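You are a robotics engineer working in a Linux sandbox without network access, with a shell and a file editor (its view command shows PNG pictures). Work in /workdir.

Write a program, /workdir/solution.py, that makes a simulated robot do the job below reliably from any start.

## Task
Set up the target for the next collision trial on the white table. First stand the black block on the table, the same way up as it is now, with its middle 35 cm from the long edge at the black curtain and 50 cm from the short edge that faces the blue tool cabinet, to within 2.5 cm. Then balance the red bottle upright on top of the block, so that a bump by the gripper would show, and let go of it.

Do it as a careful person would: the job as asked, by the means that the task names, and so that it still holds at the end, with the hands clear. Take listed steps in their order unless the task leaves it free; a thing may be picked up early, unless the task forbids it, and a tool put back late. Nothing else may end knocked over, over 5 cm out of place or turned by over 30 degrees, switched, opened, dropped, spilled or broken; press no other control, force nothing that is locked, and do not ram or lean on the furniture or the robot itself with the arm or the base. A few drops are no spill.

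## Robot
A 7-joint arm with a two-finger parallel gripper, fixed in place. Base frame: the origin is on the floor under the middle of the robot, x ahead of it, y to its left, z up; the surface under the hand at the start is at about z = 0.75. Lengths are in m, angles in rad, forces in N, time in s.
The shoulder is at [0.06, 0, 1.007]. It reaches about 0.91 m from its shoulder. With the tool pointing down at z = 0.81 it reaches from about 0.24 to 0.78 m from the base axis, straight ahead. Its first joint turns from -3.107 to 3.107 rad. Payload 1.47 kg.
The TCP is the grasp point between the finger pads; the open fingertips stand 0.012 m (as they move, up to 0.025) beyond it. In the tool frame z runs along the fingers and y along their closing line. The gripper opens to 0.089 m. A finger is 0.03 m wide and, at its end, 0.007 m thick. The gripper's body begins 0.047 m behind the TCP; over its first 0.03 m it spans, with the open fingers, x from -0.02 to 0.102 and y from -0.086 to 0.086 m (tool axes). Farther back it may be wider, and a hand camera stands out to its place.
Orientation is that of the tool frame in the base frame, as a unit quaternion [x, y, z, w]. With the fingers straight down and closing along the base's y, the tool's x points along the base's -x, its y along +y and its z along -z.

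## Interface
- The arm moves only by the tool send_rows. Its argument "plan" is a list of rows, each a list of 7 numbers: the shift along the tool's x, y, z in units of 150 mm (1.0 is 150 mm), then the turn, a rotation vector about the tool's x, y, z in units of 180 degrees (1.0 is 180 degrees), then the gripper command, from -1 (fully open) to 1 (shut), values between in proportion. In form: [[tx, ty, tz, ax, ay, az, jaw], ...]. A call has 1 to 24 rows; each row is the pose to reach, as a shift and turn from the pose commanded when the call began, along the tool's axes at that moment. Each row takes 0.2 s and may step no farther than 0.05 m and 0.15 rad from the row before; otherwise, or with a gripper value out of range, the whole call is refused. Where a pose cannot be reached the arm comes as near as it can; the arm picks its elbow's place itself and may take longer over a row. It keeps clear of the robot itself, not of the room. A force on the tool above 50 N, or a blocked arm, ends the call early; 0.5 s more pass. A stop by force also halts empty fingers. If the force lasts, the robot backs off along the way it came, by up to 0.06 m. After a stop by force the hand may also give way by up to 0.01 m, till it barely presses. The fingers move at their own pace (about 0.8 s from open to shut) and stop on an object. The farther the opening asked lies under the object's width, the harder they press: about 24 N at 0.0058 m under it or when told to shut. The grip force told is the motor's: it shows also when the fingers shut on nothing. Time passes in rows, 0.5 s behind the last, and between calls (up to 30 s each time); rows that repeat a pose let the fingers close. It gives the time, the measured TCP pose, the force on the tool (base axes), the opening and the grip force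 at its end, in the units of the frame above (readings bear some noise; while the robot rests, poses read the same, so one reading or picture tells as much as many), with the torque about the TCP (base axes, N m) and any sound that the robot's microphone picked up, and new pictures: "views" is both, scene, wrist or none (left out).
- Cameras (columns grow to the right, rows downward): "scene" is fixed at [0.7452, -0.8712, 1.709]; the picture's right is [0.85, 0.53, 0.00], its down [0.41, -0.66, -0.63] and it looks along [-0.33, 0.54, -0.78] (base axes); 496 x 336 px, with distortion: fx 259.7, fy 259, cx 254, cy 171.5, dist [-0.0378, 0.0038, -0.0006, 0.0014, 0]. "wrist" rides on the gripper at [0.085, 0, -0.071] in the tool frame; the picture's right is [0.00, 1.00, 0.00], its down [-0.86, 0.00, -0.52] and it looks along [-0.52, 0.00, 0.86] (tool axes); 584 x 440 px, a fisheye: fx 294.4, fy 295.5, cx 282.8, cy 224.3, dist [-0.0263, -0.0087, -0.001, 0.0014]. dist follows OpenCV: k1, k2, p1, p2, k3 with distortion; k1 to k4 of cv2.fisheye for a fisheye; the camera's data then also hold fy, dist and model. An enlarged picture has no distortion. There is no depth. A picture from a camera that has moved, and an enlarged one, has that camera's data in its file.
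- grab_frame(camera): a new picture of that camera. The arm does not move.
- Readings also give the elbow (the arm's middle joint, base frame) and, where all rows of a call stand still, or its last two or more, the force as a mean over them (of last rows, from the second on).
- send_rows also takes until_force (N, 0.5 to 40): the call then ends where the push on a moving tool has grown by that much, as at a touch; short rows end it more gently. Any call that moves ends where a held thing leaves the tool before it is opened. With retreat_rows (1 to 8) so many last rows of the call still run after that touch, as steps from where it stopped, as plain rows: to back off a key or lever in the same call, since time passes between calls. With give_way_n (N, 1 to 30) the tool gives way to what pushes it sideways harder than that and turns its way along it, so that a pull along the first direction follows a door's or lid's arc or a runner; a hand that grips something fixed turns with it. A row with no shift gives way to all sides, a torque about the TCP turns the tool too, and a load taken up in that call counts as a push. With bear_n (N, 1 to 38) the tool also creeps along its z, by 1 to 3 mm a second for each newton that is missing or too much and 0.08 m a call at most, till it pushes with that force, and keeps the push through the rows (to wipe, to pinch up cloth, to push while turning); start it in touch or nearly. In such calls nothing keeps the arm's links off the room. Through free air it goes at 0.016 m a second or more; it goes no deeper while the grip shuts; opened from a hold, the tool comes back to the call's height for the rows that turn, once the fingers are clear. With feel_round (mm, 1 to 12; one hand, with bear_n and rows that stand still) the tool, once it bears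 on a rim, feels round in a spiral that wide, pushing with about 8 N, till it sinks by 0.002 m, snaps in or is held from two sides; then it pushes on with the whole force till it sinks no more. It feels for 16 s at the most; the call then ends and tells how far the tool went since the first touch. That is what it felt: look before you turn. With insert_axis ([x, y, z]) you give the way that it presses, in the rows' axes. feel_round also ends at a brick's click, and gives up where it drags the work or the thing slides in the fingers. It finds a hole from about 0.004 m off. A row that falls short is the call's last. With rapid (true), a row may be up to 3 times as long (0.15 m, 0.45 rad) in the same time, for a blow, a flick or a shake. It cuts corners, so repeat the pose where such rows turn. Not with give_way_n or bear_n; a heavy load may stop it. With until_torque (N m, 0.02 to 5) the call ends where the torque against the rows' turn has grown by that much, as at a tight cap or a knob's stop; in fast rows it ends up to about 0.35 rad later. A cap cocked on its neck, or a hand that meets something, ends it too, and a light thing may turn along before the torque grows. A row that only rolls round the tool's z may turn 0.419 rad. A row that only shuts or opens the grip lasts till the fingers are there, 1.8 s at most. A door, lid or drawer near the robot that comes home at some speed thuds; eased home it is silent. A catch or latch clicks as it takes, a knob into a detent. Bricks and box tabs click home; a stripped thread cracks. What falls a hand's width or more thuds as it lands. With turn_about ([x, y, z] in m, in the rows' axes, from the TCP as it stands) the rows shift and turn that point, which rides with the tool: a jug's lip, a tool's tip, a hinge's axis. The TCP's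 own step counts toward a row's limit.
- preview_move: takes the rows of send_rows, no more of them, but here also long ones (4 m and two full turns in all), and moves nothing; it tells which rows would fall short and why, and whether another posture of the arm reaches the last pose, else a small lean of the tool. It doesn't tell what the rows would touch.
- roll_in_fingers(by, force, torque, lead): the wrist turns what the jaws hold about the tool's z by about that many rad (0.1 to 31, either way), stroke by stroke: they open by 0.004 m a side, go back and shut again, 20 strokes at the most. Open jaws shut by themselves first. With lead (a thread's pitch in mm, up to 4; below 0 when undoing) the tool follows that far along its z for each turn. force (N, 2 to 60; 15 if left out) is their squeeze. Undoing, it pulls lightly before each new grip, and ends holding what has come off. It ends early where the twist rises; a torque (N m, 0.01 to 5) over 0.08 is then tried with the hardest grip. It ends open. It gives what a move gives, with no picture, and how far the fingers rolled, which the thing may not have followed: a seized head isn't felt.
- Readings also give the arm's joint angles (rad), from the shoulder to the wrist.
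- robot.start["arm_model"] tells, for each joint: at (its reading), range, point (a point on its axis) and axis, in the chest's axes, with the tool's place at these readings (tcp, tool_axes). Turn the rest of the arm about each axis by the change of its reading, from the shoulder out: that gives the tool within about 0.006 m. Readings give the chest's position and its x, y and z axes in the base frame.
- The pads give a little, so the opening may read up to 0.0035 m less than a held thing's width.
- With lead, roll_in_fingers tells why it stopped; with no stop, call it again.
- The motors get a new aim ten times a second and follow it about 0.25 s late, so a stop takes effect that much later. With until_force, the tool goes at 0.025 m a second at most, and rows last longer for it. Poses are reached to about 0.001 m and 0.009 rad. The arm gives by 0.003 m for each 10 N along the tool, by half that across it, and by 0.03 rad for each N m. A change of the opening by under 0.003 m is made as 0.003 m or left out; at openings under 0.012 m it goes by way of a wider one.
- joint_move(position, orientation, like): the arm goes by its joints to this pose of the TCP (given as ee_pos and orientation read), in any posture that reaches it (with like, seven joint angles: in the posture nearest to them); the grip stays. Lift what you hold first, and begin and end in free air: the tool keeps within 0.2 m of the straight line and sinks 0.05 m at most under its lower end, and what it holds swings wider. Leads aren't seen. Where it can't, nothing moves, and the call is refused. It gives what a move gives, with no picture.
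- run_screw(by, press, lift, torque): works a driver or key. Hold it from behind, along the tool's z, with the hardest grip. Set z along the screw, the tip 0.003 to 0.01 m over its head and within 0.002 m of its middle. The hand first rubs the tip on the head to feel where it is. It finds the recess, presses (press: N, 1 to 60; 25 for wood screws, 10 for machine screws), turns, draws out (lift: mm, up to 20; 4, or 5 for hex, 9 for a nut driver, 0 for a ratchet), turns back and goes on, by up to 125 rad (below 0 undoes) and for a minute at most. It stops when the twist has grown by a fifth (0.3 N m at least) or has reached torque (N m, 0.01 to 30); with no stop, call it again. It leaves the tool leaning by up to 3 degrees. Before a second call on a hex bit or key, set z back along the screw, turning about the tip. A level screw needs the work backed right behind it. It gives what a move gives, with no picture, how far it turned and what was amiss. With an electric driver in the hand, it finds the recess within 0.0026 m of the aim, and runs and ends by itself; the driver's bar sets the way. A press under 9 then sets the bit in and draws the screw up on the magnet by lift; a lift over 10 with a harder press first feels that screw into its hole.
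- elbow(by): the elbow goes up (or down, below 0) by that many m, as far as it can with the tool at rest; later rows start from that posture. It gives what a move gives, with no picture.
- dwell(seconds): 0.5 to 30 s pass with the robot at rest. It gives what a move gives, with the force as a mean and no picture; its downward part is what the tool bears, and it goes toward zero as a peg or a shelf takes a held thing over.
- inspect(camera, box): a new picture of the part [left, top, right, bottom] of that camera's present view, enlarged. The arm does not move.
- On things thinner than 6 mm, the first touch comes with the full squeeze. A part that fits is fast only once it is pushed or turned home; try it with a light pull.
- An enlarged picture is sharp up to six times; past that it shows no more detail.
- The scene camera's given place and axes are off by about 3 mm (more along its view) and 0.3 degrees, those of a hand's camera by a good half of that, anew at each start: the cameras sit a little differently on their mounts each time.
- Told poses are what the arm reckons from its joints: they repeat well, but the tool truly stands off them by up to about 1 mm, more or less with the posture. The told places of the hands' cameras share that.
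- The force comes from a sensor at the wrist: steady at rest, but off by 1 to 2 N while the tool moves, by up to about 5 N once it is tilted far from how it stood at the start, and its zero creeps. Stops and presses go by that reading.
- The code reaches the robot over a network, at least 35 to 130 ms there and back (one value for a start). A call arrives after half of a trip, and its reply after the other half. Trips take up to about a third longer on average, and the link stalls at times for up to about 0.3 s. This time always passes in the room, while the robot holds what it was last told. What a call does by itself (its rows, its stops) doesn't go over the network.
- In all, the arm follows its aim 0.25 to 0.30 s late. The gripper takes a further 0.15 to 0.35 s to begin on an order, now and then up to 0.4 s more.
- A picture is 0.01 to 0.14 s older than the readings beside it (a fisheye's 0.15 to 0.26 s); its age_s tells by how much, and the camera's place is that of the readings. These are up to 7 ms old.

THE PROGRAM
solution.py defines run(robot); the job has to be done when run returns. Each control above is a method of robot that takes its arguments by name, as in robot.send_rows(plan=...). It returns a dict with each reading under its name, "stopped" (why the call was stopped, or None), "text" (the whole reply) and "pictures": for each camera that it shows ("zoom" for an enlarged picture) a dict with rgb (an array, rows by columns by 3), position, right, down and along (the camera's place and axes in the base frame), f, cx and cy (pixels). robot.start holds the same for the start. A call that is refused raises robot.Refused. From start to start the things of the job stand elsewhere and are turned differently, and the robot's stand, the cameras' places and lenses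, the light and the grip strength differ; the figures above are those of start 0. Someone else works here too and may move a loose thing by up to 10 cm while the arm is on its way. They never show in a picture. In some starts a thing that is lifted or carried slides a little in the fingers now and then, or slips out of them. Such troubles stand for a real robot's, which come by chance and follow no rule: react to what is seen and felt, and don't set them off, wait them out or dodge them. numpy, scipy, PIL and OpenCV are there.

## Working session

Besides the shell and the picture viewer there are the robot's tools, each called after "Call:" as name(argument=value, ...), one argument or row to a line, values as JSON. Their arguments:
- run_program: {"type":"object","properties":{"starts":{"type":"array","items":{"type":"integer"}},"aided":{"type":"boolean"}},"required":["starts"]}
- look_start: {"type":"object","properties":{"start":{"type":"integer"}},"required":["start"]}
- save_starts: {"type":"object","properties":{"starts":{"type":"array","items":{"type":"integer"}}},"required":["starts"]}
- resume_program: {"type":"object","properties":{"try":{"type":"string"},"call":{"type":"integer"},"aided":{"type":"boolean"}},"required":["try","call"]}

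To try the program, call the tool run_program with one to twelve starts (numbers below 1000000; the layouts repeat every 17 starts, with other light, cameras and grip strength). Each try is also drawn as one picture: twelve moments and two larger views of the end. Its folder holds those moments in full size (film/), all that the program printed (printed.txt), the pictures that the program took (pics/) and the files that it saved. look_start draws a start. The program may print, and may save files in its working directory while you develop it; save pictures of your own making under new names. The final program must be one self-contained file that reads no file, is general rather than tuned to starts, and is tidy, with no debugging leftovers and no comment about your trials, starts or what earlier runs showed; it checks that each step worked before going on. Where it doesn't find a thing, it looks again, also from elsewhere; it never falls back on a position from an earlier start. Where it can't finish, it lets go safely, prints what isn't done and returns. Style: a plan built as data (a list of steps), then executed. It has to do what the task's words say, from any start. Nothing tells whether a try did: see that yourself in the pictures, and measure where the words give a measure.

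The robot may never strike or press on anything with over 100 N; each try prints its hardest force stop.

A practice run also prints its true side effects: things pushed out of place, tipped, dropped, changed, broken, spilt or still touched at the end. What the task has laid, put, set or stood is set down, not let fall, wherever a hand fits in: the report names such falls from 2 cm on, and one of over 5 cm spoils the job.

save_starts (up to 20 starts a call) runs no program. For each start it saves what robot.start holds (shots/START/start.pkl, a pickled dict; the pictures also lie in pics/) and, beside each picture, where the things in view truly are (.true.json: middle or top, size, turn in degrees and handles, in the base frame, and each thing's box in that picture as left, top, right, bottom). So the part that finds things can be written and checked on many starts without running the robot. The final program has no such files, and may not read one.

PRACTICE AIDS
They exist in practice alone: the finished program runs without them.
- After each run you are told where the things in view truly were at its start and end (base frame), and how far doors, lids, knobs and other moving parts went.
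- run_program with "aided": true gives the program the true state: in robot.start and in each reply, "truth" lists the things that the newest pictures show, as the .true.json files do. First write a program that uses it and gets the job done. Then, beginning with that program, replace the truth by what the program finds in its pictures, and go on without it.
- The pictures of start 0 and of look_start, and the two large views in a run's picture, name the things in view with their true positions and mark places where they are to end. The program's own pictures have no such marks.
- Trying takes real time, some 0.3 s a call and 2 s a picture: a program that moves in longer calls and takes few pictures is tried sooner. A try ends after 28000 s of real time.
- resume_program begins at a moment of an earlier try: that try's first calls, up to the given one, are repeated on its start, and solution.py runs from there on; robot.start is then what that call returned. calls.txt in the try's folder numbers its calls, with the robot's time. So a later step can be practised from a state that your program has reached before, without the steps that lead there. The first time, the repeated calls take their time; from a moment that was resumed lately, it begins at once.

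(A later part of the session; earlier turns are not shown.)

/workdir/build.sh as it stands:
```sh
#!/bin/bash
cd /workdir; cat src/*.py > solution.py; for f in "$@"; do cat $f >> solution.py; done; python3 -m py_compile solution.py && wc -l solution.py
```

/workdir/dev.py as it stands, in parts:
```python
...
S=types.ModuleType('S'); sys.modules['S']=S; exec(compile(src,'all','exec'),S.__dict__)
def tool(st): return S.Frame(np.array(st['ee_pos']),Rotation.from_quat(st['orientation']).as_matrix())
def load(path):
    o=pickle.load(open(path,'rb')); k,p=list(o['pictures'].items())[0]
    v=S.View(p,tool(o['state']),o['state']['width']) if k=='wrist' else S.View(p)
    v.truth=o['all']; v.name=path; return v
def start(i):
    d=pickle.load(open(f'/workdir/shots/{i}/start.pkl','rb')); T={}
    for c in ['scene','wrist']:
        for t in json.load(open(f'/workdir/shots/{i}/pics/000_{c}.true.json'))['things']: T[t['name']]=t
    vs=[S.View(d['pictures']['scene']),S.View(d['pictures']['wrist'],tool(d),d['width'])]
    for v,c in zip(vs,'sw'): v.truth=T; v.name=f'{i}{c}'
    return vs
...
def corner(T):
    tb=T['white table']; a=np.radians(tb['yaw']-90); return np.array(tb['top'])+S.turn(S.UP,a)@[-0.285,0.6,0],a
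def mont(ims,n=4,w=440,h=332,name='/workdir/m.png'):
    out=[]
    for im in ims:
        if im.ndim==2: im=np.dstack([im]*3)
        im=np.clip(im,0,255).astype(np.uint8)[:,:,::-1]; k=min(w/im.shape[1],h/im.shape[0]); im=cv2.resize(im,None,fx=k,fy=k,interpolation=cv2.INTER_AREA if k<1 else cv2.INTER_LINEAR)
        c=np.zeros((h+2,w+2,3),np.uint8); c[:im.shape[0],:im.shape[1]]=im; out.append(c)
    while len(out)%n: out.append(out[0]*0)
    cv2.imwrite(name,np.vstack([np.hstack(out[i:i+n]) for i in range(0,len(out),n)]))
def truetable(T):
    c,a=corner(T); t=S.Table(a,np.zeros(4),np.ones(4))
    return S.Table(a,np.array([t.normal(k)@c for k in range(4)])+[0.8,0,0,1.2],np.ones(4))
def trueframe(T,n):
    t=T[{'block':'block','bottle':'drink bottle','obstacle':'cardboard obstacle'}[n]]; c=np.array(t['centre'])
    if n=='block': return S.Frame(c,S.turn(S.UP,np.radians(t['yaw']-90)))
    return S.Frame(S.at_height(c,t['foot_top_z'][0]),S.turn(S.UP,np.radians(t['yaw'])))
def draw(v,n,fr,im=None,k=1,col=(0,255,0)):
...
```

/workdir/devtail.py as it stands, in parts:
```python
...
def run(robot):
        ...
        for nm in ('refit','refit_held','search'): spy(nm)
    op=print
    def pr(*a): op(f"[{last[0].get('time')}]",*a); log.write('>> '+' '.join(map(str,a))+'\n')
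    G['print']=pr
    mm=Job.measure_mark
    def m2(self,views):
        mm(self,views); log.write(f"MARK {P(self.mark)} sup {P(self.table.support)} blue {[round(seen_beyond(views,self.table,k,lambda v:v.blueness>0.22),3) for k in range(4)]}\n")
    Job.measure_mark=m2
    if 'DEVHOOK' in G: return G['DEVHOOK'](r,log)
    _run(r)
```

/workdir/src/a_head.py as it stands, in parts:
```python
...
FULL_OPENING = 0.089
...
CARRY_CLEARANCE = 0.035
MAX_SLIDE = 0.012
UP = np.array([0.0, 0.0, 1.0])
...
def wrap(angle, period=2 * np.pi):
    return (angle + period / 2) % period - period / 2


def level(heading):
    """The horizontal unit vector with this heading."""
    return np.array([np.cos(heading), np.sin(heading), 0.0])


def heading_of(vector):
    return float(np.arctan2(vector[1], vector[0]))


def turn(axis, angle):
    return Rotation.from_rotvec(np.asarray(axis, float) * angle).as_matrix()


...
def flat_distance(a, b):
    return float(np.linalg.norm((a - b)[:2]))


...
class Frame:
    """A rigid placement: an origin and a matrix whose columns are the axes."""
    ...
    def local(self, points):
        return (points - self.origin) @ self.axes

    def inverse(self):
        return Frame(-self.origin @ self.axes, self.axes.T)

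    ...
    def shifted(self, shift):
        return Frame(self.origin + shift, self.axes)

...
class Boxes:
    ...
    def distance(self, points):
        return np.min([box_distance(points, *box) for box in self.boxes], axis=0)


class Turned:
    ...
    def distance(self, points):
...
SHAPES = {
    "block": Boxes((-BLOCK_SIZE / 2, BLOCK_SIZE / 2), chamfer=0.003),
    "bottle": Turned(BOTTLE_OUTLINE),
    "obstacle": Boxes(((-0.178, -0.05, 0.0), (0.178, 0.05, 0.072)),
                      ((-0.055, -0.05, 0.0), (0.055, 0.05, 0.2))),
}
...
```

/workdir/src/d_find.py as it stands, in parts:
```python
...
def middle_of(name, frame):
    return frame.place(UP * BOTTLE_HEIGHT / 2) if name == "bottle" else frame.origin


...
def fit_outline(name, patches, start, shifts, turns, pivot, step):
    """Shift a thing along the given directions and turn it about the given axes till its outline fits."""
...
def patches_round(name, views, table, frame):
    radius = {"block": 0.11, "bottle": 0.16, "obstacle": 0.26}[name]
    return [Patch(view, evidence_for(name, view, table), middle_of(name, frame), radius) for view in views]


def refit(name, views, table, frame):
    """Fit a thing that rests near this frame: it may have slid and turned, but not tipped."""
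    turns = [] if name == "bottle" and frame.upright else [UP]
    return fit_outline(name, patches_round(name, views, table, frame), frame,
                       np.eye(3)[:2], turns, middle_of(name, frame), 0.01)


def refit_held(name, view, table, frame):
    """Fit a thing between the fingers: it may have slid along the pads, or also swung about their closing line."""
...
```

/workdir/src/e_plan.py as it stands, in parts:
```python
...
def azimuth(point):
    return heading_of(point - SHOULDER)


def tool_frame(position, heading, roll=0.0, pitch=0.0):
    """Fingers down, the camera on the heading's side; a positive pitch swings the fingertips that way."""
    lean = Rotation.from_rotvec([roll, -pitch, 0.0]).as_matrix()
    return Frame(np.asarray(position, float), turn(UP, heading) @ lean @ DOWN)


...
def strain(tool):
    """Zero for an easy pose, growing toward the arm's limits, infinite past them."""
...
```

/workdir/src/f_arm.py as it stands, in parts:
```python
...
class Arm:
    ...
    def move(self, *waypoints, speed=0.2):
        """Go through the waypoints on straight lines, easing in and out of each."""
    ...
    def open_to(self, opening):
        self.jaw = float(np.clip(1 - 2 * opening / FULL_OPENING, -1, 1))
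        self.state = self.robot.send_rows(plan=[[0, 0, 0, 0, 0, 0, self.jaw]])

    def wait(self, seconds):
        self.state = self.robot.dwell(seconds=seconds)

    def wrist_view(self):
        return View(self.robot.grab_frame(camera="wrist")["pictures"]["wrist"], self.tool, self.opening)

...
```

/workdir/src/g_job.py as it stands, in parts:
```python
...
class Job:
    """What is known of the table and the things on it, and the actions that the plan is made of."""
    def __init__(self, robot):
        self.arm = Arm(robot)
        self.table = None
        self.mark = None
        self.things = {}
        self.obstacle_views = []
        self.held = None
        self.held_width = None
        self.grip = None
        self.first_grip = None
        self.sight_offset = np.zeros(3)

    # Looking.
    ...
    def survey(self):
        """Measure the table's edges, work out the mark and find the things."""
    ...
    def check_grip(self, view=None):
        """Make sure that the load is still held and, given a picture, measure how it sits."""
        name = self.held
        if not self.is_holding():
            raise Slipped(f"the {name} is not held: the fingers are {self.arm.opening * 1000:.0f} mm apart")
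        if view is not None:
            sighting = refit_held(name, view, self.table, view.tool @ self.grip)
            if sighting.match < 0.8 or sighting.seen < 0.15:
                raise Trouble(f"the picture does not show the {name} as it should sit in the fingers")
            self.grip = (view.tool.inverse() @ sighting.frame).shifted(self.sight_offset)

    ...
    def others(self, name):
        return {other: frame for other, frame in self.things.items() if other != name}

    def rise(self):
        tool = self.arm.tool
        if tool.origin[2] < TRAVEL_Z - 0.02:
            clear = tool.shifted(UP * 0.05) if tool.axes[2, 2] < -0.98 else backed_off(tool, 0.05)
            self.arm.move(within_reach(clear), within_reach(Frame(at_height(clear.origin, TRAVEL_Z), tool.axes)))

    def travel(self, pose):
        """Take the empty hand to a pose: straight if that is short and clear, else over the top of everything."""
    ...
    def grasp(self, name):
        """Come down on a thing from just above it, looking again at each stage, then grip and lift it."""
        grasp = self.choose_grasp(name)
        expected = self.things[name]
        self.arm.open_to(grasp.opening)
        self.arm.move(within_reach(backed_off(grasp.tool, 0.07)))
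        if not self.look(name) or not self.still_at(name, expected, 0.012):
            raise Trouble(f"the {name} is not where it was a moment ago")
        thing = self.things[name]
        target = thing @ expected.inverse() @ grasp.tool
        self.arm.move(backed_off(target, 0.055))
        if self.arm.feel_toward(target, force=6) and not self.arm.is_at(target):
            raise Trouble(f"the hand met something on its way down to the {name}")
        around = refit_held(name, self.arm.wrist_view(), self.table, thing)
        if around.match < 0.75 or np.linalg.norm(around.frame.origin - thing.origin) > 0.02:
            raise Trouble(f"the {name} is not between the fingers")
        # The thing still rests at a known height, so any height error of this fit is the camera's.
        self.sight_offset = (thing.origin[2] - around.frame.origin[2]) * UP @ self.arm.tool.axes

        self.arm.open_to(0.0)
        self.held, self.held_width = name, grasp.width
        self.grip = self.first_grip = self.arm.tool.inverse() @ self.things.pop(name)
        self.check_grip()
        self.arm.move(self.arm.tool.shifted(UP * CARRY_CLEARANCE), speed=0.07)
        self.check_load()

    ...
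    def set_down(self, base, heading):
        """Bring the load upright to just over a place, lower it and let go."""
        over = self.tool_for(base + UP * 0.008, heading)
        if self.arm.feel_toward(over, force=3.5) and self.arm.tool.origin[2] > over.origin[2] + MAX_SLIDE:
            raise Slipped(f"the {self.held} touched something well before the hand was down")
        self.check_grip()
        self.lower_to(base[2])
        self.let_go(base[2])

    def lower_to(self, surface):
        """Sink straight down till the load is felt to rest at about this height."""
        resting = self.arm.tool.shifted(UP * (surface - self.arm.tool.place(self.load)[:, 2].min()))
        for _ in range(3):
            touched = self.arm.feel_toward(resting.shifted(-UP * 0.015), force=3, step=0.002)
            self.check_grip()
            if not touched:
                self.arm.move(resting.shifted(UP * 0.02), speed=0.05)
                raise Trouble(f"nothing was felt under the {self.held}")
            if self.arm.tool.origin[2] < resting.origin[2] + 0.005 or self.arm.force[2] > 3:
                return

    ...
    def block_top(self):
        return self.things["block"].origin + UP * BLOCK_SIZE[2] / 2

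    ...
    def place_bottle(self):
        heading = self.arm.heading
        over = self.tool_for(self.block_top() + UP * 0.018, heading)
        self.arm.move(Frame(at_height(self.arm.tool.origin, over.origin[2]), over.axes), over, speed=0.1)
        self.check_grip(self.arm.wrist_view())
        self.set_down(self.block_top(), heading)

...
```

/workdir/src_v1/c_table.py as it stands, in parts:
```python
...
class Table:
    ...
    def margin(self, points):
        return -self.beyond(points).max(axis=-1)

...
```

```bash
cd /workdir; cat > hold.sh <<'E'
#!/bin/bash
# prints the holding parts of a log
grep -E 'send_rows|refit_held|>>|dwell' $1/log.txt | sed -e 's/ q\[.*el1\.[0-9]*//' | cut -c1-${3:-150} | awk '/w0.05[0-3]|w0.0 |refit_held block|>>/' | head -${2:-60}
E
chmod +x hold.sh; for s in 16 14 5 4; do echo == $s; ./hold.sh runs/009_start$s 34; done
```

```text
== 16
      refit_held block [0.347, -0.542, 0.793] h2 tilt0.0 m0.99 s0.64 TRUE [0.343, -0.54, 0.788] tilt0
  #23 t33.0 send_rows 1 [0.3456, -0.5426, 0.7926] w0.0508 F[0.0, 0.1, 0.0] 
  #24 t34.8 send_rows 6 [0.3455, -0.543, 0.8272] w0.0508 F[0.6, -0.1, -2.7] 
      refit_held block [0.346, -0.546, 0.823] h2 tilt0.0 m0.97 s0.55 TRUE [0.343, -0.543, 0.822] tilt0
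  #26 t38.1 send_rows 10 [0.4273, -0.4064, 0.8299] w0.0508 F[0.3, -1.1, 0.1] 
      refit_held block [0.425, -0.41, 0.784] h2 tilt0.4 m0.98 s0.91 TRUE [0.423, -0.407, 0.788] tilt1
>> Could not stand the block on its mark: the block has slid 47 mm in the fingers.
  #28 t40.1 dwell 0 [0.4272, -0.4067, 0.8298] w0.0508 F[1.3, -0.3, -0.2] 
      refit_held block [0.427, -0.41, 0.787] h1 tilt0.0 m0.98 s0.71 TRUE [0.423, -0.407, 0.788] tilt0
  #42 t59.7 send_rows 1 [0.4246, -0.41, 0.7933] w0.0504 F[-0.3, 0.5, 2.7] 
  #43 t61.6 send_rows 6 [0.4246, -0.4102, 0.8269] w0.0504 F[-0.2, -0.2, -2.6] 
      refit_held block [0.426, -0.413, 0.822] h1 tilt0.0 m0.97 s0.59 TRUE [0.423, -0.41, 0.822] tilt0
  #45 t65.0 send_rows 8 [0.4888, -0.3234, 0.8288] w0.0508 F[-0.9, -1.9, 3.0] 
      refit_held block [0.487, -0.327, 0.783] h1 tilt0.4 m0.98 s0.92 TRUE [0.486, -0.324, 0.788] tilt0
>> Could not stand the block on its mark: the block has slid 39 mm in the fingers.
  #47 t66.9 dwell 0 [0.4889, -0.3233, 0.8288] w0.0508 F[-1.1, -1.9, 3.1] 
      refit_held block [0.49, -0.326, 0.793] h1 tilt0.0 m0.99 s0.63 TRUE [0.486, -0.324, 0.788] tilt0
  #61 t86.7 send_rows 1 [0.4879, -0.3266, 0.792] w0.0508 F[0.4, 0.0, -0.3] 
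  #62 t88.5 send_rows 6 [0.4886, -0.3262, 0.827] w0.0504 F[0.0, -0.5, -2.6] 
      refit_held block [0.489, -0.329, 0.824] h1 tilt0.1 m0.97 s0.57 TRUE [0.486, -0.326, 0.823] tilt0
  #64 t91.7 send_rows 10 [0.5207, -0.1612, 0.8279] w0.0508 F[0.1, -0.3, -2.6] 
      refit_held block [0.517, -0.165, 0.785] h1 tilt0.3 m0.98 s0.88 TRUE [0.515, -0.162, 0.789] tilt2
>> Could not stand the block on its mark: the block has slid 44 mm in the fingers.
  #66 t93.8 dwell 0 [0.5208, -0.1614, 0.8279] w0.0508 F[0.2, -0.2, -2.6] 
      refit_held block [0.519, -0.166, 0.791] h1 tilt0.0 m0.99 s0.65 TRUE [0.515, -0.163, 0.788] tilt0
  #80 t113.6 send_rows 1 [0.517, -0.166, 0.7924] w0.0504 F[-0.3, 0.1, 1.1] 
  #81 t115.5 send_rows 6 [0.5178, -0.1654, 0.8265] w0.0504 F[-0.2, -0.1, -2.5] 
      refit_held block [0.518, -0.168, 0.821] h1 tilt0.1 m0.97 s0.58 TRUE [0.515, -0.165, 0.822] tilt0
  #83 t118.0 send_rows 7 [0.5353, -0.0813, 0.8289] w0.0504 F[0.2, -0.2, -2.7] 
      refit_held block [0.536, -0.083, 0.824] h1 tilt0.1 m0.97 s0.58 TRUE [0.533, -0.081, 0.824] tilt0
  #85 t120.4 send_rows 7 [0.5529, 0.0028, 0.832] w0.0504 F[0.4, -0.5, -2.6] 
      refit_held block [0.553, 0.0, 0.826] h1 tilt0.1 m0.97 s0.58 TRUE [0.55, 0.003, 0.827] tilt0
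  #87 t122.6 send_rows 6 [0.5542, 0.0028, 0.8045] w0.0504 F[0.2, 0.1, -2.6] 
  #88 t125.0 send_rows 12 [0.5543, 0.0026, 0.7925] w0.0504 F[-0.1, -0.3, -2.5] stopped in row 9: the force on the tool changed by as much as was asked
== 14
      refit_held block [-0.002, -0.563, 0.785] h137 tilt0.0 m0.96 s0.87 TRUE [-0.003, -0.563, 0.788] tilt0
  #23 t32.5 send_rows 1 [-0.0004, -0.5633, 0.8172] w0.0507 F[-1.2, 0.0, 0.3] 
>> Could not pick up the block: the move ended early (stopped in row 6: the held thing left the tool; the commanded pose is now the measured one).
  #25 t35.8 dwell 0 [-0.0001, -0.5645, 0.8525] w0.0 F[0.3, 0.0, 0.2] 
  #26 t37.8 send_rows 7 [-0.0, -0.564, 0.9228] w0.0 F[-0.1, 0.0, 0.3] 
      refit_held block [-0.001, -0.563, 0.784] h137 tilt0.0 m0.95 s0.88 TRUE [-0.002, -0.562, 0.788] tilt0
  #36 t51.8 send_rows 1 [-0.0001, -0.5629, 0.8176] w0.0507 F[-0.8, 0.0, 0.5] 
  #37 t53.7 send_rows 6 [-0.0006, -0.5627, 0.8521] w0.0507 F[0.2, 0.1, -2.6] 
      refit_held block [0.0, -0.563, 0.825] h137 tilt0.0 m0.96 s0.65 TRUE [-0.002, -0.562, 0.822] tilt0
  #39 t56.9 send_rows 10 [0.112, -0.6567, 0.8526] w0.0507 F[-0.2, -0.1, -2.3] 
      refit_held block [0.111, -0.657, 0.817] h137 tilt0.0 m0.98 s0.83 TRUE [0.111, -0.656, 0.823] tilt0
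  #41 t60.0 send_rows 10 [0.2291, -0.5684, 0.8535] w0.0507 F[0.2, 0.0, -2.3] 
      refit_held block [0.228, -0.569, 0.817] h137 tilt0.0 m0.98 s0.83 TRUE [0.228, -0.568, 0.824] tilt0
  #43 t63.0 send_rows 10 [0.3471, -0.4798, 0.8543] w0.0507 F[0.2, -0.1, -2.1] 
      refit_held block [0.346, -0.48, 0.819] h137 tilt0.0 m0.98 s0.83 TRUE [0.346, -0.479, 0.824] tilt0
>> Could not stand the block on its mark: the move ended early (stopped in row 10: the held thing left the tool; the commanded pose is now the measure
  #46 t67.7 dwell 0 [0.4649, -0.3919, 0.8538] w0.0 F[0.1, 0.0, 0.3] 
  #47 t69.8 send_rows 7 [0.4649, -0.3912, 0.9234] w0.0 F[0.2, 0.2, 0.3] 
      refit_held block [0.46, -0.396, 0.79] h136 tilt0.0 m0.98 s0.66 TRUE [0.458, -0.394, 0.788] tilt0
  #57 t83.3 send_rows 1 [0.4586, -0.3955, 0.7917] w0.0504 F[-1.3, 1.1, 3.0] 
  #58 t85.2 send_rows 6 [0.4587, -0.3958, 0.8273] w0.0504 F[0.0, -0.1, -2.6] 
      refit_held block [0.458, -0.396, 0.822] h136 tilt0.2 m0.98 s0.58 TRUE [0.457, -0.395, 0.823] tilt0
  #60 t87.4 send_rows 6 [0.465, -0.392, 0.8027] w0.0504 F[-0.8, -0.2, -2.7] 
  #61 t89.5 send_rows 12 [0.4645, -0.3917, 0.7919] w0.0504 F[0.1, 0.1, -2.5] stopped in row 7: the force on the tool changed by as much as was asked; 
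>> Done: the block stands 3 mm from its mark, the bottle 3 mm from the block's middle.
== 5
      refit_held block [0.131, -0.362, 0.799] h138 tilt7.3 m0.98 s0.62 TRUE [0.124, -0.359, 0.788] tilt0
  #23 t31.7 send_rows 1 [0.1253, -0.3602, 0.817] w0.0509 F[-0.2, 0.0, 0.4] 
  #24 t33.5 send_rows 6 [0.1259, -0.36, 0.8517] w0.0509 F[-0.1, 0.2, -2.9] 
      refit_held block [0.127, -0.361, 0.825] h138 tilt0.0 m0.96 s0.56 TRUE [0.124, -0.358, 0.823] tilt0
  #26 t36.1 send_rows 7 [0.1717, -0.4359, 0.8565] w0.0509 F[-0.1, 0.2, -2.7] 
      refit_held block [0.173, -0.436, 0.837] h138 tilt0.5 m0.96 s0.63 TRUE [0.17, -0.434, 0.827] tilt0
  #28 t38.5 send_rows 7 [0.2396, -0.4902, 0.8567] w0.0509 F[-0.4, 0.1, -2.7] 
      refit_held block [0.24, -0.491, 0.826] h138 tilt0.2 m0.98 s0.79 TRUE [0.238, -0.488, 0.827] tilt0
>> Could not stand the block on its mark: the block has slid 13 mm in the fingers.
  #30 t40.4 dwell 0 [0.2394, -0.4901, 0.8568] w0.0509 F[-0.4, 0.0, -2.7] 
  #31 t45.4 send_rows 21 [0.2393, -0.4901, 0.817] w0.0509 F[-0.2, 0.1, -2.4] stopped in row 21: the force on the tool changed by as much as was asked;
      refit_held block [0.241, -0.491, 0.795] h137 tilt0.0 m0.99 s0.62 TRUE [0.237, -0.489, 0.788] tilt0
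  #45 t63.8 send_rows 1 [0.238, -0.4894, 0.7922] w0.0509 F[-0.2, 0.6, -0.2] 
  #46 t65.6 send_rows 6 [0.2385, -0.4899, 0.8273] w0.0509 F[0.1, 0.1, -3.1] 
      refit_held block [0.24, -0.491, 0.823] h137 tilt0.0 m0.97 s0.59 TRUE [0.237, -0.489, 0.823] tilt0
  #48 t68.2 send_rows 8 [0.3329, -0.4568, 0.8309] w0.0509 F[-0.1, 0.0, -2.9] 
      refit_held block [0.335, -0.458, 0.827] h137 tilt0.0 m0.97 s0.58 TRUE [0.332, -0.456, 0.827] tilt0
  #50 t70.7 send_rows 8 [0.4269, -0.422, 0.834] w0.0509 F[-0.1, 0.0, -3.0] 
      refit_held block [0.429, -0.423, 0.83] h137 tilt0.1 m0.97 s0.58 TRUE [0.426, -0.421, 0.83] tilt0
  #52 t72.8 send_rows 6 [0.4266, -0.4223, 0.8065] w0.0509 F[0.0, 0.2, -2.9] 
  #53 t74.7 send_rows 12 [0.4268, -0.4227, 0.7991] w0.0509 F[-0.1, 0.1, -2.4] stopped in row 7: the force on the tool changed by as much as was asked;
>> Done: the block stands 2 mm from its mark, the bottle 2 mm from the block's middle.
== 4
      refit_held block [0.017, -0.551, 0.786] h137 tilt0.0 m0.98 s0.81 TRUE [0.016, -0.549, 0.788] tilt0
  #23 t32.1 send_rows 1 [0.0154, -0.5494, 0.8017] w0.0507 F[0.0, -0.1, 0.2] 
  #24 t33.9 send_rows 6 [0.0151, -0.5499, 0.837] w0.0507 F[-0.1, 0.0, -2.9] 
      refit_held block [0.017, -0.551, 0.824] h137 tilt0.0 m0.95 s0.60 TRUE [0.016, -0.55, 0.823] tilt0
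  #26 t36.8 send_rows 9 [0.1185, -0.6494, 0.836] w0.0507 F[-0.1, 0.1, -2.7] 
      refit_held block [0.12, -0.651, 0.82] h137 tilt0.0 m0.97 s0.68 TRUE [0.119, -0.649, 0.822] tilt0
  #28 t39.6 send_rows 9 [0.2331, -0.5632, 0.8366] w0.0507 F[-0.1, 0.1, -2.7] 
      refit_held block [0.235, -0.564, 0.82] h137 tilt0.0 m0.97 s0.67 TRUE [0.234, -0.562, 0.823] tilt0
  #30 t42.2 send_rows 9 [0.346, -0.4781, 0.8413] w0.0515 F[-1.7, -1.3, 3.5] 
      refit_held block [0.342, -0.475, 0.788] h137 tilt0.4 m0.93 s0.94 TRUE [0.338, -0.48, 0.793] tilt17
>> Could not stand the block on its mark: the block has slid 38 mm in the fingers.
  #32 t44.1 dwell 0 [0.346, -0.478, 0.8413] w0.0515 F[-1.8, -1.4, 3.3] 
      refit_held block [0.332, -0.491, 0.795] h137 tilt0.0 m0.99 s0.62 TRUE [0.331, -0.488, 0.788] tilt0
  #46 t62.7 send_rows 1 [0.3296, -0.4889, 0.7924] w0.0507 F[-0.4, 0.8, 0.3] 
  #47 t64.4 send_rows 6 [0.3298, -0.4885, 0.8277] w0.0507 F[0.2, 0.3, -2.7] 
      refit_held block [0.332, -0.49, 0.822] h137 tilt0.0 m0.97 s0.60 TRUE [0.331, -0.488, 0.823] tilt0
  #49 t67.3 send_rows 10 [0.4609, -0.3906, 0.8345] w0.0507 F[-0.1, 0.3, -2.6] 
      refit_held block [0.463, -0.392, 0.831] h137 tilt0.0 m0.97 s0.56 TRUE [0.461, -0.389, 0.83] tilt0
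  #51 t69.3 send_rows 6 [0.4609, -0.3903, 0.8054] w0.0507 F[-0.1, 0.0, -2.6] 
  #52 t71.9 send_rows 12 [0.4609, -0.3902, 0.7923] w0.0507 F[-0.1, 0.2, -2.4] stopped in row 10: the force on the tool changed by as much as was asked
>> Done: the block stands 3 mm from its mark, the bottle 3 mm from the block's middle.
```

```bash
cd /workdir; cat > t_held.py <<'E'
from dev import *
import sys
from multiprocessing import Pool
def one(d):
    out=[]; prev=None; grip=None
    for p in sorted(glob.glob(d+'/p*.pkl')):
        o=pickle.load(open(p,'rb'))
        if 'wrist' not in o['pictures']: continue
        v=load(p); T=v.truth
        if 'white table' not in T: continue
        tb=truetable(T); st=o['state']
        if st['finger_force']>1 and st['width']>0.02:
            n='block' if st['width']>0.045 else 'bottle'
            if grip is None:
                f=trueframe(prev.truth,n)
                if n=='block': f=S.Frame(f.origin,S.turn(S.UP,S.heading_of(prev.tool.axes[:,0])))
                b=S.refit(n,[prev],tb,f).frame
                grip=prev.tool.inverse()@S.Frame(b.origin,f.axes)
            fr=v.tool@grip; pt=S.patches_round(n,[v],tb,fr); y=v.tool.axes[:,1]
            a=S.fit_outline(n,pt,fr,[y,S.UP],[],v.tool.origin,0.005)
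            c=S.fit_outline(n,pt,a.frame,v.tool.axes.T,[y],v.tool.origin,0.005)
            t=T['block' if n=='block' else 'drink bottle']; tc=np.array(t['centre'])+([0,0,0.002] if n=='bottle' else 0)
            e=lambda s:(v.tool.axes.T@(S.middle_of(n,s.frame)-tc)*1000)
            out.append((n,p,e(a),a.match,e(c),c.match,np.degrees(c.frame.tilt),t.get('tilt'),(tc[2]-S.middle_of(n,fr)[2])*1000))
        else: prev=v; grip=None
    return out
if __name__=='__main__':
    R=sum(Pool(8).map(one,sorted(glob.glob('runs/00[789]_*'))),[])
    for n in('block','bottle'):
        r=[x for x in R if x[0]==n and abs(x[8])<6]
        A=np.array([x[2] for x in r]); C=np.array([x[4] for x in r]); g=np.array([x[5]-x[3] for x in r])
        print(n,len(r),'2dof mean',A.mean(0).round(1),'sd',A.std(0).round(1),'max',abs(A).max(0).round(1),'| free',C.mean(0).round(1),C.std(0).round(1),abs(C).max(0).round(1),'gain',np.percentile(g,[50,90,99,100]).round(3),'minmatch',min(x[3] for x in r))
        for x in [x for x in R if x[0]==n and abs(x[8])>=6][:40]: print('   ',x[1][5:],x[2].round(0),round(x[3],3),x[4].round(0),round(x[5],3),round(x[6],1),x[7],round(x[8]))
E
nproc; time python3 t_held.py
```

```text
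2
block 92 2dof mean [2.4 0.8 1.6] sd [1.8 1.1 3. ] max [ 6.2  3.4 10.3] | free [2.3 0.9 1.7] [1.7 1.1 3. ] [ 5.8  3.4 10.1] gain [0.017 0.022 0.054 0.055] minmatch 0.9426504969596863
    007_start1/p027.pkl [ 16.  -4. -32.] 0.753 [ 1. -4.  6.] 0.925 3.4 16 -33
    007_start1/p029.pkl [ 16.  -4. -30.] 0.753 [ 1. -4. -2.] 0.911 10.7 16 -33
    007_start11/p026.pkl [ 16.  -4. -29.] 0.725 [-1. -3. -6.] 0.937 13.6 10 -33
    007_start11/p028.pkl [16. -4.  3.] 0.772 [-0. -4.  5.] 0.951 2.5 10 -33
    007_start11/p030.pkl [16. -5.  3.] 0.769 [-1. -5.  6.] 0.947 0.4 10 -33
    007_start12/p026.pkl [-1. -3.  3.] 0.955 [ 3. -3.  2.] 0.984 3.3 1 -37
    007_start12/p028.pkl [-1. -2.  4.] 0.948 [ 3. -2.  2.] 0.987 3.4 2 -36
    007_start12/p030.pkl [-1. -2.  4.] 0.952 [ 2. -2.  1.] 0.987 3.2 2 -36
    007_start3/p027.pkl [ 3.  0. -2.] 0.94 [ 1. -1.  4.] 0.98 4.4 4 -37
    007_start3/p029.pkl [ 3. -0.  3.] 0.938 [ 1. -1.  6.] 0.975 3.0 5 -36
    007_start4/p026.pkl [26.  1.  1.] 0.669 [-2.  1.  2.] 0.982 3.8 0 -35
    007_start4/p028.pkl [26. -2. -8.] 0.655 [1. 1. 2.] 0.992 1.8 0 -35
    007_start4/p030.pkl [27. -2. -9.] 0.656 [0. 1. 2.] 0.984 1.3 0 -35
    007_start4/p032.pkl [27.  0.  1.] 0.671 [0. 1. 6.] 0.985 4.8 0 -35
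    008_start1/p054.pkl [3. 2. 1.] 0.963 [1. 2. 5.] 0.973 0.1 0 -38
    008_start14/p053.pkl [2. 0. 3.] 0.981 [2. 0. 4.] 0.993 2.1 1 -7
    008_start15/p024.pkl [3. 1. 7.] 0.959 [-0.  1.  9.] 0.986 1.3 0 -23
    008_start15/p082.pkl [1. 2. 7.] 0.981 [0. 2. 8.] 0.99 0.8 0 -23
    008_start15/p120.pkl [-0.  2.  6.] 0.967 [-0.  2.  7.] 0.98 2.5 0 -37
    008_start3/p030.pkl [2. 1. 5.] 0.965 [1. 1. 5.] 0.989 3.3 0 -38
    008_start4/p025.pkl [ 3. -0.  4.] 0.955 [ 1. -0.  2.] 0.991 3.5 0 -37
    008_start4/p043.pkl [3. 1. 3.] 0.965 [1. 1. 2.] 0.991 2.6 0 -37
    009_start16/p027.pkl [5. 3. 4.] 0.951 [3. 3. 3.] 0.988 2.4 1 -38
    009_start16/p046.pkl [5. 3. 5.] 0.942 [2. 3. 3.] 0.989 3.2 0 -36
    009_start16/p065.pkl [7. 2. 1.] 0.914 [3. 2. 3.] 0.994 2.6 2 -35
    009_start4/p031.pkl [ 7. -5. -1.] 0.883 [ 2. -6.  3.] 0.939 4.5 17 -35
bottle 93 2dof mean [0.9 0.2 3.9] sd [1.1 1.4 2.8] max [ 3.1  3.2 14.7] | free [-0.2  0.2  4.8] [1.1 1.3 3. ] [ 3.   3.2 14.6] gain [0.002 0.005 0.007 0.007] minmatch 0.9725901484489441
    008_start0/p115.pkl [ 2.  2. -1.] 0.989 [ 2.  2. -1.] 0.99 0.1 0 -7
    008_start0/p117.pkl [ 3.  2. -1.] 0.991 [ 3.  2. -1.] 0.991 0.2 0 -9
    008_start0/p118.pkl [ 3.  1. -0.] 0.989 [1. 1. 1.] 0.99 0.2 0 -9
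    008_start0/p120.pkl [3. 1. 1.] 0.989 [2. 1. 2.] 0.991 0.7 0 -9
real	0m21.083s
user	0m38.121s
sys	0m2.469s
```

```bash
cd /workdir; cat > t_h2.py <<'E'
from t_held import *
R=sum(Pool(2).map(one,sorted(glob.glob('runs/00[89]_*'))),[])
ims=[]
for n in('block','bottle'):
    r=sorted([x for x in R if x[0]==n and abs(x[8])<6],key=lambda x:-abs(x[2][2]))
    seen=set()
    for x in r:
        d=x[1].split('/')[1]
        if d in seen: continue
        seen.add(d); print(n,x[1],x[2].round(1),x[3])
        v=load(x[1]); f=trueframe(v.truth,n)
        if n=='bottle': f=S.Frame(np.array(v.truth['drink bottle']['centre'])-S.UP*0.117,np.eye(3))
        im=np.clip(255*(v.rgb/255)**0.6,0,255).astype(np.float32); im[~v.usable]=im[~v.usable]*0.7+np.array([0,0,70])
        im=draw(v,n,f,im); im=draw(v,n,f.shifted(v.tool.axes@x[2]/1000),im,col=(255,255,0)); ims.append(im)
        if len(seen)==3: break
mont(ims,3,584,440)
E
python3 t_h2.py
```

```text
block runs/009_start5/p027.pkl [  5.   -0.6 -10.3] 0.9598810076713562
block runs/008_start15/p062.pkl [0.7 1.  7.6] 0.9730808138847351
block runs/008_start3/p072.pkl [2.2 1.1 6.4] 0.9720088243484497
bottle runs/009_start15/p054.pkl [-0.6  1.  14.7] 0.9732010960578918
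bottle runs/008_start14/p080.pkl [0.8 0.3 8. ] 0.9725901484489441
bottle runs/009_start14/p086.pkl [ 1.  -0.5  6. ] 0.9787321090698242
```

View /workdir/m.png

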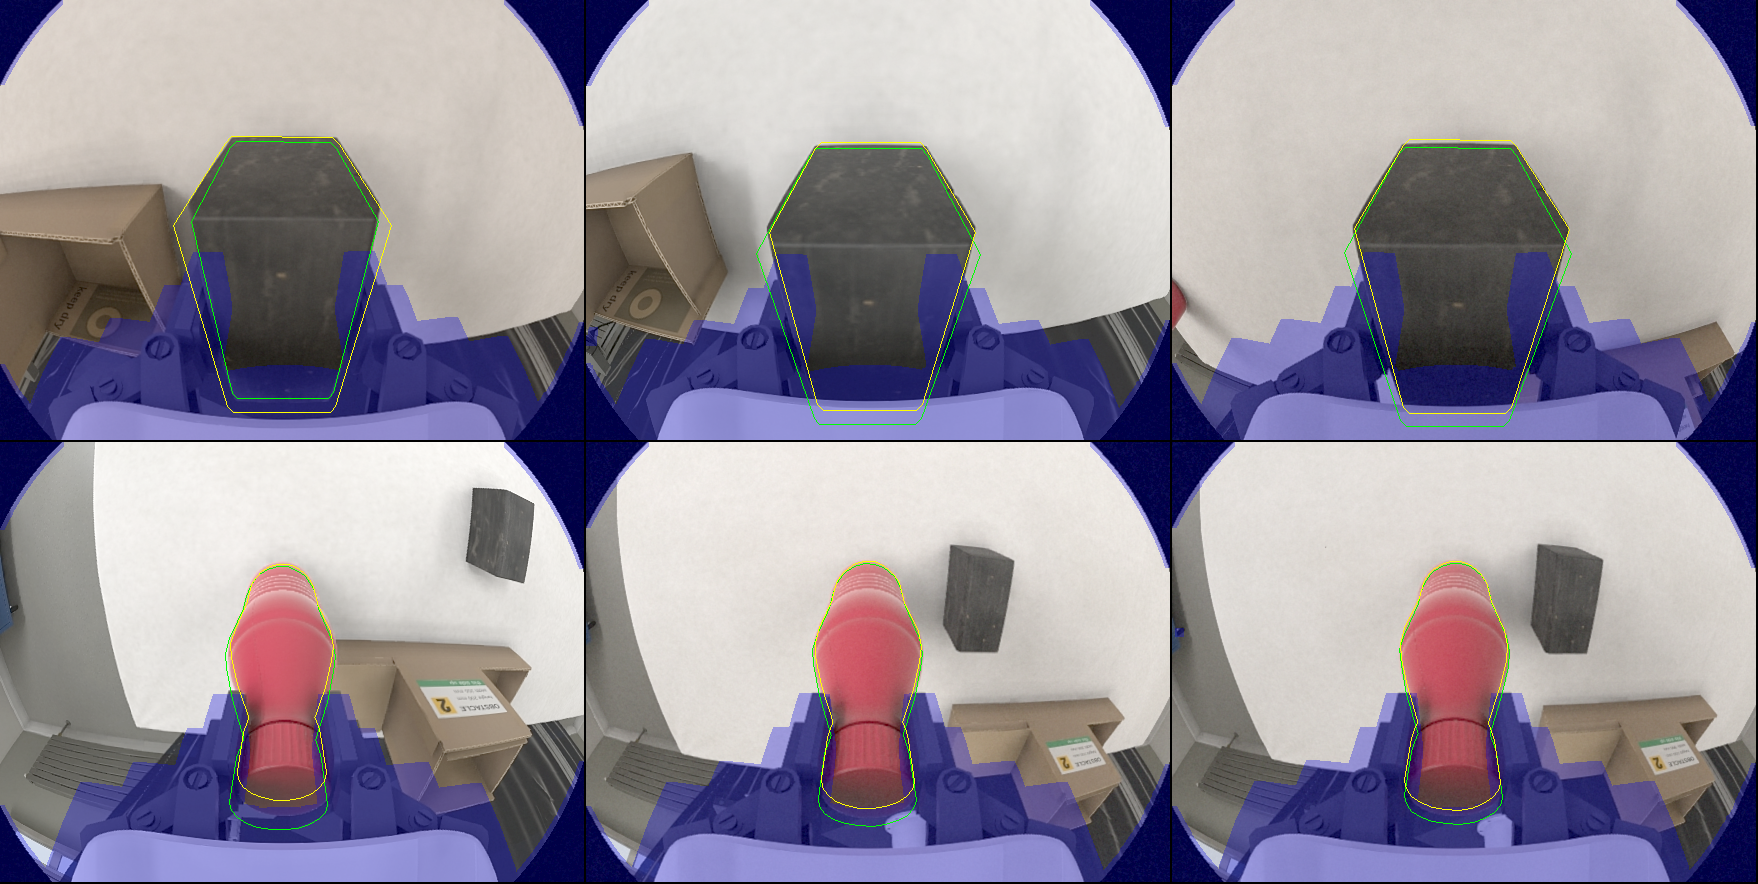

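```bash
cd /workdir; cat > ed.py <<'E'
def sub(p,*pairs):
    s=open(p).read()
    for a,b in pairs:
        assert s.count(a)==1,(s.count(a),a)
        s=s.replace(a,b)
    open(p,'w').write(s)
E
python3 - <<'E'
from ed import sub
sub('src/a_head.py',("MAX_SLIDE = 0.012","MAX_SLIDE = 0.018"))
sub('src/g_job.py',
("        self.sight_offset = np.zeros(3)\n",""),
("(view.tool.inverse() @ sighting.frame).shifted(self.sight_offset)","view.tool.inverse() @ sighting.frame"),
('''        around = refit_held(name, self.arm.wrist_view(), self.table, thing)
        if around.match < 0.75 or np.linalg.norm(around.frame.origin - thing.origin) > 0.02:
''','''        around = refit(name, [self.arm.wrist_view()], self.table, thing)
        if around.match < 0.75 or flat_distance(middle_of(name, around.frame), middle_of(name, thing)) > 0.012:
'''),
('''        # The thing still rests at a known height, so any height error of this fit is the camera's.
        self.sight_offset = (thing.origin[2] - around.frame.origin[2]) * UP @ self.arm.tool.axes
''',''),
("resting.shifted(-UP * 0.015), force=3","resting.shifted(-UP * 0.022), force=3"),
("self.block_top() + UP * 0.018","self.block_top() + UP * 0.02"),
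("over.origin[2] + MAX_SLIDE","over.origin[2] + 0.014"),
)
sub('devtail.py',("    if 'DEVHOOK' in G: return G['DEVHOOK'](r,log)\n","    if 'DEVHOOK' in G:\n        if G['DEVHOOK'](r,log): return\n        r.start=last[0]; log.write('==== HOOK DONE\\n')\n"))
E
cat > hook_topple.py <<'E'

def DEVHOOK(robot, log):
    """carry the bottle to a free place and lay it down there in some direction by tipping it over"""
    job=Job(robot); job.survey()
    b=job.things['bottle'].origin
    rng=np.random.default_rng(int(abs(robot.start['ee_pos'][0]*1e4+b[1]*1e5))%100000)
    best=None
    for _ in range(200):
        a=rng.uniform(-np.pi,np.pi)
        pts=np.array([b+level(a)*d+UP*0.03 for d in np.arange(0.05,0.4,0.03)])
        if job.table.margin(pts).min()<0.08: continue
        if min(SHAPES[n].distance(f.local(pts)).min() for n,f in job.others('bottle').items())<0.06: continue
        p0=tool_frame(b+UP*0.235-level(a)*0.05,azimuth(b)); p1=p0.shifted(level(a)*0.12)
        if np.isinf(strain(p0)+strain(p1)): continue
        best=a;break
    log.write(f'TOPPLE dir {np.degrees(best):.0f} rel outward {np.degrees(wrap(best-azimuth(b))):.0f}\n')
    job.arm.open_to(0.0); job.travel(p0); job.arm.move(p1,speed=0.08); job.arm.wait(3); job.rise(); job.arm.open_to(FULL_OPENING)
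E
./build.sh devtail.py hook_topple.py
```

```text
1439 solution.py
```

Call:
run_program(
  starts=[0,2,6,7,9,13],
  aided=true,
)

```text
start 0: the program ran to its end; ended at 169 s after 113 calls; force stops 0; side effects: none; picture: runs/010_start0/film.png
truly, at the start (base frame, m): block middle [0.362, -0.383, 0.788], turned 92.0 degrees; white table top [0.485, -0.05, 0.75], turned 90.0 degrees; drink bottle middle [0.347, 0.341, 0.867], turned -174.0 degrees; cardboard obstacle middle [0.331, -0.012, 0.85], turned 92.0 degrees
truly, at the end (base frame, m): block middle [0.551, 0.053, 0.788], turned 92.0 degrees; white table top [0.485, -0.05, 0.75], turned 90.0 degrees; drink bottle middle [0.551, 0.053, 0.943], turned -125.0 degrees; drink bottle cap middle [0.551, 0.053, 1.053], turned -125.0 degrees; cardboard flap middle [0.329, 0.111, 0.814], turned to -0.0 degrees (shut 0.0, open 150.0); cardboard obstacle middle [0.331, -0.012, 0.85], turned 92.0 degrees
truly, parts that move: cardboard flap turns from 0 (shut) to 150 (open) degrees: -0 at the start, -0 to -0 on the way, -0 at the end; depth camera turns from 5 (shut) to -20 (open) degrees: 5 at the start, 5 to 5 on the way, 5 at the end
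[168.4] Done: the block stands 2 mm from its mark, the bottle 0 mm from the block's middle.

start 2: the program ran to its end; ended at 164 s after 110 calls; force stops 0; side effects: none; picture: runs/010_start2/film.png
truly, at the start (base frame, m): block middle [0.082, -0.41, 0.788], turned 47.0 degrees; white table top [0.414, -0.414, 0.75], turned 45.0 degrees; drink bottle middle [0.518, 0.011, 0.867], turned 96.0 degrees; cardboard obstacle middle [0.305, -0.206, 0.85], turned 46.0 degrees; cardboard flap middle [0.39, -0.118, 0.814], turned to -0.0 degrees (shut 0.0, open 150.0); drink bottle cap middle [0.518, 0.011, 0.978], turned 96.0 degrees
truly, at the end (base frame, m): block middle [0.534, -0.384, 0.788], turned 47.0 degrees; white table top [0.414, -0.414, 0.75], turned 45.0 degrees; drink bottle middle [0.534, -0.383, 0.943], turned 67.0 degrees; drink bottle cap middle [0.534, -0.383, 1.053], turned 67.0 degrees; cardboard obstacle middle [0.305, -0.206, 0.85], turned 46.0 degrees; cardboard flap middle [0.39, -0.118, 0.814], turned to -0.0 degrees (shut 0.0, open 150.0)
truly, parts that move: cardboard flap turns from 0 (shut) to 150 (open) degrees: -0 at the start, -0 to -0 on the way, -0 at the end; depth camera turns from 5 (shut) to -20 (open) degrees: 5 at the start, 5 to 5 on the way, 5 at the end
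[163.4] Done: the block stands 3 mm from its mark, the bottle 0 mm from the block's middle.

start 6: the program ran to its end; ended at 175 s after 113 calls; force stops 0; side effects: none; picture: runs/010_start6/film.png
truly, at the start (base frame, m): block middle [0.424, -0.466, 0.788], turned 92.0 degrees; white table top [0.535, 0.0, 0.75], turned 90.0 degrees; drink bottle middle [0.315, 0.556, 0.867], turned -41.0 degrees; cardboard obstacle middle [0.381, 0.105, 0.85], turned 92.0 degrees
truly, at the end (base frame, m): block middle [0.603, 0.104, 0.788], turned 91.0 degrees; white table top [0.535, 0.0, 0.75], turned 90.0 degrees; drink bottle middle [0.606, 0.106, 0.943], turned 13.0 degrees; drink bottle cap middle [0.606, 0.106, 1.053], turned 13.0 degrees; cardboard obstacle middle [0.381, 0.105, 0.85], turned 92.0 degrees; cardboard flap middle [0.379, 0.228, 0.814], turned to -0.0 degrees (shut 0.0, open 150.0)
truly, parts that move: cardboard flap turns from 0 (shut) to 150 (open) degrees: -0 at the start, -0 to -0 on the way, -0 at the end; depth camera turns from 5 (shut) to -20 (open) degrees: 5 at the start, 5 to 5 on the way, 5 at the end
[175.0] Done: the block stands 4 mm from its mark, the bottle 4 mm from the block's middle.

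start 7: the program ran to its end; ended at 109 s after 71 calls; force stops 0; side effects: red bottle tipped; picture: runs/010_start7/film.png
truly, at the start (base frame, m): block middle [0.506, -0.368, 0.788], turned 92.0 degrees; white table top [0.485, 0.0, 0.75], turned 90.0 degrees; drink bottle middle [0.536, 0.382, 0.867], turned -93.0 degrees; cardboard obstacle middle [0.364, 0.074, 0.85], turned 91.0 degrees; cardboard flap middle [0.362, 0.197, 0.814], turned to -0.0 degrees (shut 0.0, open 150.0)
truly, at the end (base frame, m): block middle [0.552, 0.104, 0.788], turned 92.0 degrees; white table top [0.485, 0.0, 0.75], turned 90.0 degrees; drink bottle middle [0.67, 0.339, 0.784], turned -105.0 degrees; cardboard obstacle middle [0.364, 0.074, 0.85], turned 91.0 degrees; cardboard flap middle [0.362, 0.197, 0.814], turned to -0.0 degrees (shut 0.0, open 150.0)
truly, parts that move: cardboard flap turns from 0 (shut) to 150 (open) degrees: -0 at the start, -0 to -0 on the way, -0 at the end
[89.3] Could not pick up the bottle: no grasp on the bottle is both in reach and clear of the other things.
[94.6] Could not pick up the bottle: no grasp on the bottle is both in reach and clear of the other things.
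[99.2] Could not pick up the bottle: no grasp on the bottle is both in reach and clear of the other things.
[103.7] Could not pick up the bottle: no grasp on the bottle is both in reach and clear of the other things.
[106.2] Could not pick up the bottle: no grasp on the bottle is both in reach and clear of the other things.
[108.7] Not done: pick up the bottle; bring the bottle to the block; balance the bottle on the block; check the target.

start 9: the program ran to its end; ended at 198 s after 133 calls; force stops 0; side effects: none; picture: runs/010_start9/film.png
truly, at the start (base frame, m): block middle [0.063, -0.38, 0.788], turned 47.0 degrees; white table top [0.378, -0.378, 0.75], turned 45.0 degrees; drink bottle middle [0.659, -0.043, 0.867], turned 114.0 degrees; cardboard obstacle middle [0.39, -0.149, 0.85], turned 46.0 degrees
truly, at the end (base frame, m): block middle [0.499, -0.354, 0.788], turned 47.0 degrees; white table top [0.378, -0.378, 0.75], turned 45.0 degrees; drink bottle middle [0.501, -0.354, 0.943], turned 174.0 degrees; drink bottle cap middle [0.501, -0.354, 1.053], turned 174.0 degrees; cardboard obstacle middle [0.39, -0.149, 0.85], turned 46.0 degrees
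truly, parts that move: cardboard flap turns from 0 (shut) to 150 (open) degrees: -0 at the start, -0 to -0 on the way, -0 at the end; depth camera turns from 5 (shut) to -20 (open) degrees: 5 at the start, 5 to 5 on the way, 5 at the end; right table drawer slides from 0 (shut) to 330 (open) mm: 0 at the start, 0 to 0 on the way, 0 at the end
[198.2] Done: the block stands 2 mm from its mark, the bottle 3 mm from the block's middle.

start 13: the program ran to its end; ended at 169 s after 113 calls; force stops 0; side effects: none; picture: runs/010_start13/film.png
truly, at the start (base frame, m): block middle [0.469, -0.504, 0.788], turned 92.0 degrees; white table top [0.585, 0.0, 0.75], turned 90.0 degrees; drink bottle middle [0.446, 0.488, 0.867], turned -172.0 degrees; cardboard flap middle [0.429, 0.036, 0.814], turned to -0.0 degrees (shut 0.0, open 150.0); cardboard obstacle middle [0.431, -0.087, 0.85], turned 92.0 degrees
truly, at the end (base frame, m): block middle [0.651, 0.104, 0.788], turned 92.0 degrees; white table top [0.585, 0.0, 0.75], turned 90.0 degrees; drink bottle middle [0.652, 0.107, 0.943], turned -110.0 degrees; drink bottle cap middle [0.652, 0.107, 1.053], turned -110.0 degrees; cardboard flap middle [0.429, 0.036, 0.814], turned to -0.0 degrees (shut 0.0, open 150.0); cardboard obstacle middle [0.431, -0.087, 0.85], turned 92.0 degrees
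truly, parts that move: cardboard flap turns from 0 (shut) to 150 (open) degrees: -0 at the start, -0 to -0 on the way, -0 at the end; depth camera turns from 5 (shut) to -20 (open) degrees: 5 at the start, 5 to 5 on the way, 5 at the end; left table drawer slides from 0 (shut) to 330 (open) mm: 0 at the start, 0 to 0 on the way, 0 at the end; right table drawer slides from 0 (shut) to 330 (open) mm: 0 at the start, 0 to 0 on the way, 0 at the end
[169.4] Done: the block stands 4 mm from its mark, the bottle 2 mm from the block's middle.
```

View /workdir/runs/010_start0/film.png

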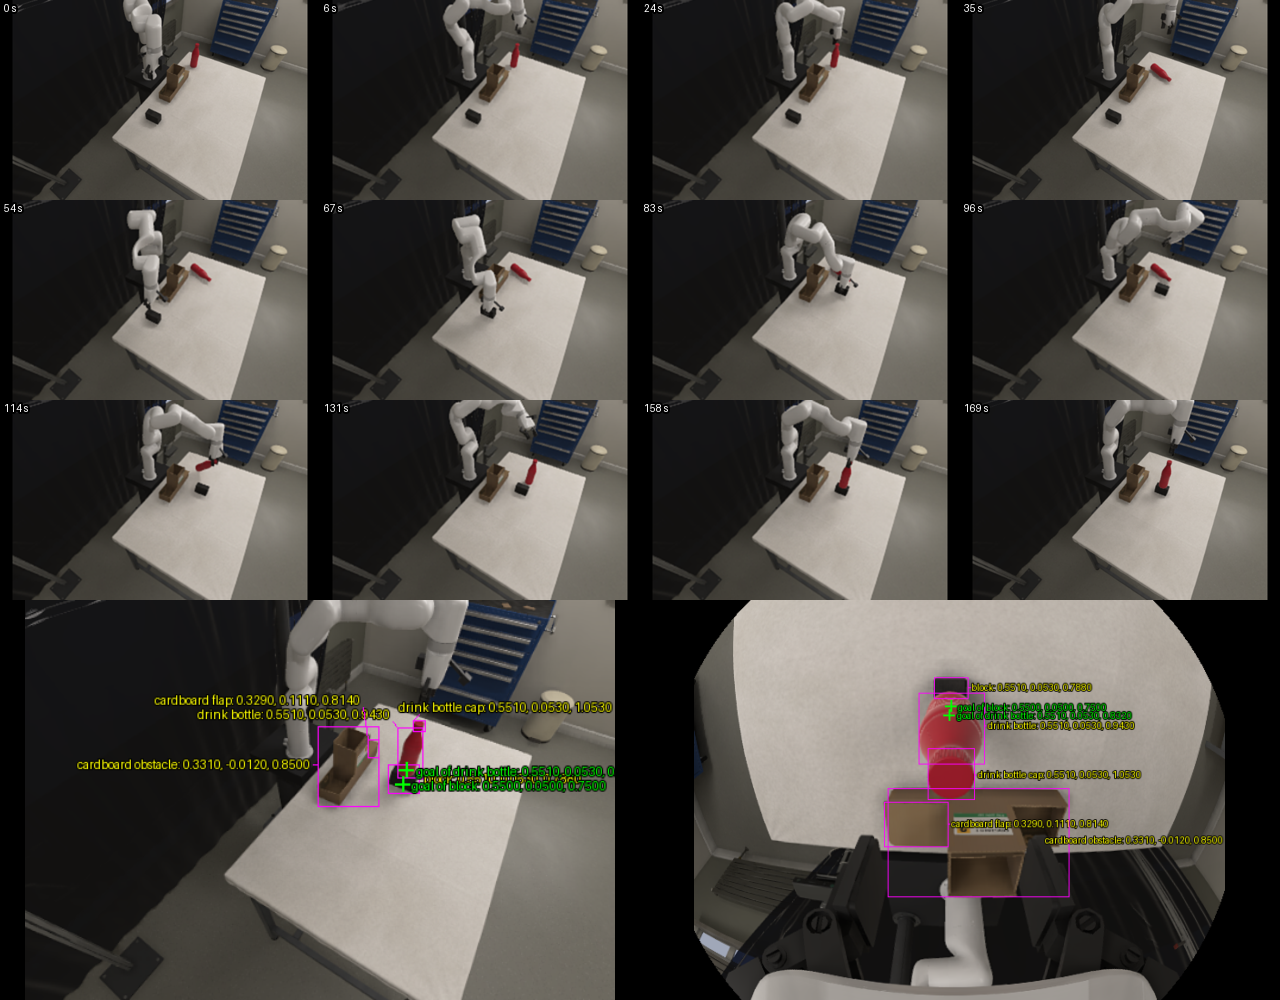

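```bash
cd /workdir; grep TOPPLE runs/010*/log.txt; grep -E 'bottle' runs/010_start7/log.txt | tail -3; for s in 0 6; do echo; awk '/tilt9[0-9]/{f=1} f' runs/010_start$s/log.txt | grep -A34 -m1 -E 'w0.07 ' | cut -c1-175; done
```

```text
runs/010_start0/log.txt:TOPPLE dir -35 rel outward -84
runs/010_start13/log.txt:TOPPLE dir -30 rel outward -81
runs/010_start2/log.txt:TOPPLE dir -71 rel outward -73
runs/010_start6/log.txt:TOPPLE dir -56 rel outward -121
runs/010_start7/log.txt:TOPPLE dir -21 rel outward -60
runs/010_start9/log.txt:TOPPLE dir -112 rel outward -107
>> Could not pick up the bottle: no grasp on the bottle is both in reach and clear of the other things.
>> Could not pick up the bottle: no grasp on the bottle is both in reach and clear of the other things.
>> Not done: pick up the bottle; bring the bottle to the block; balance the bottle on the block; check the target.
```

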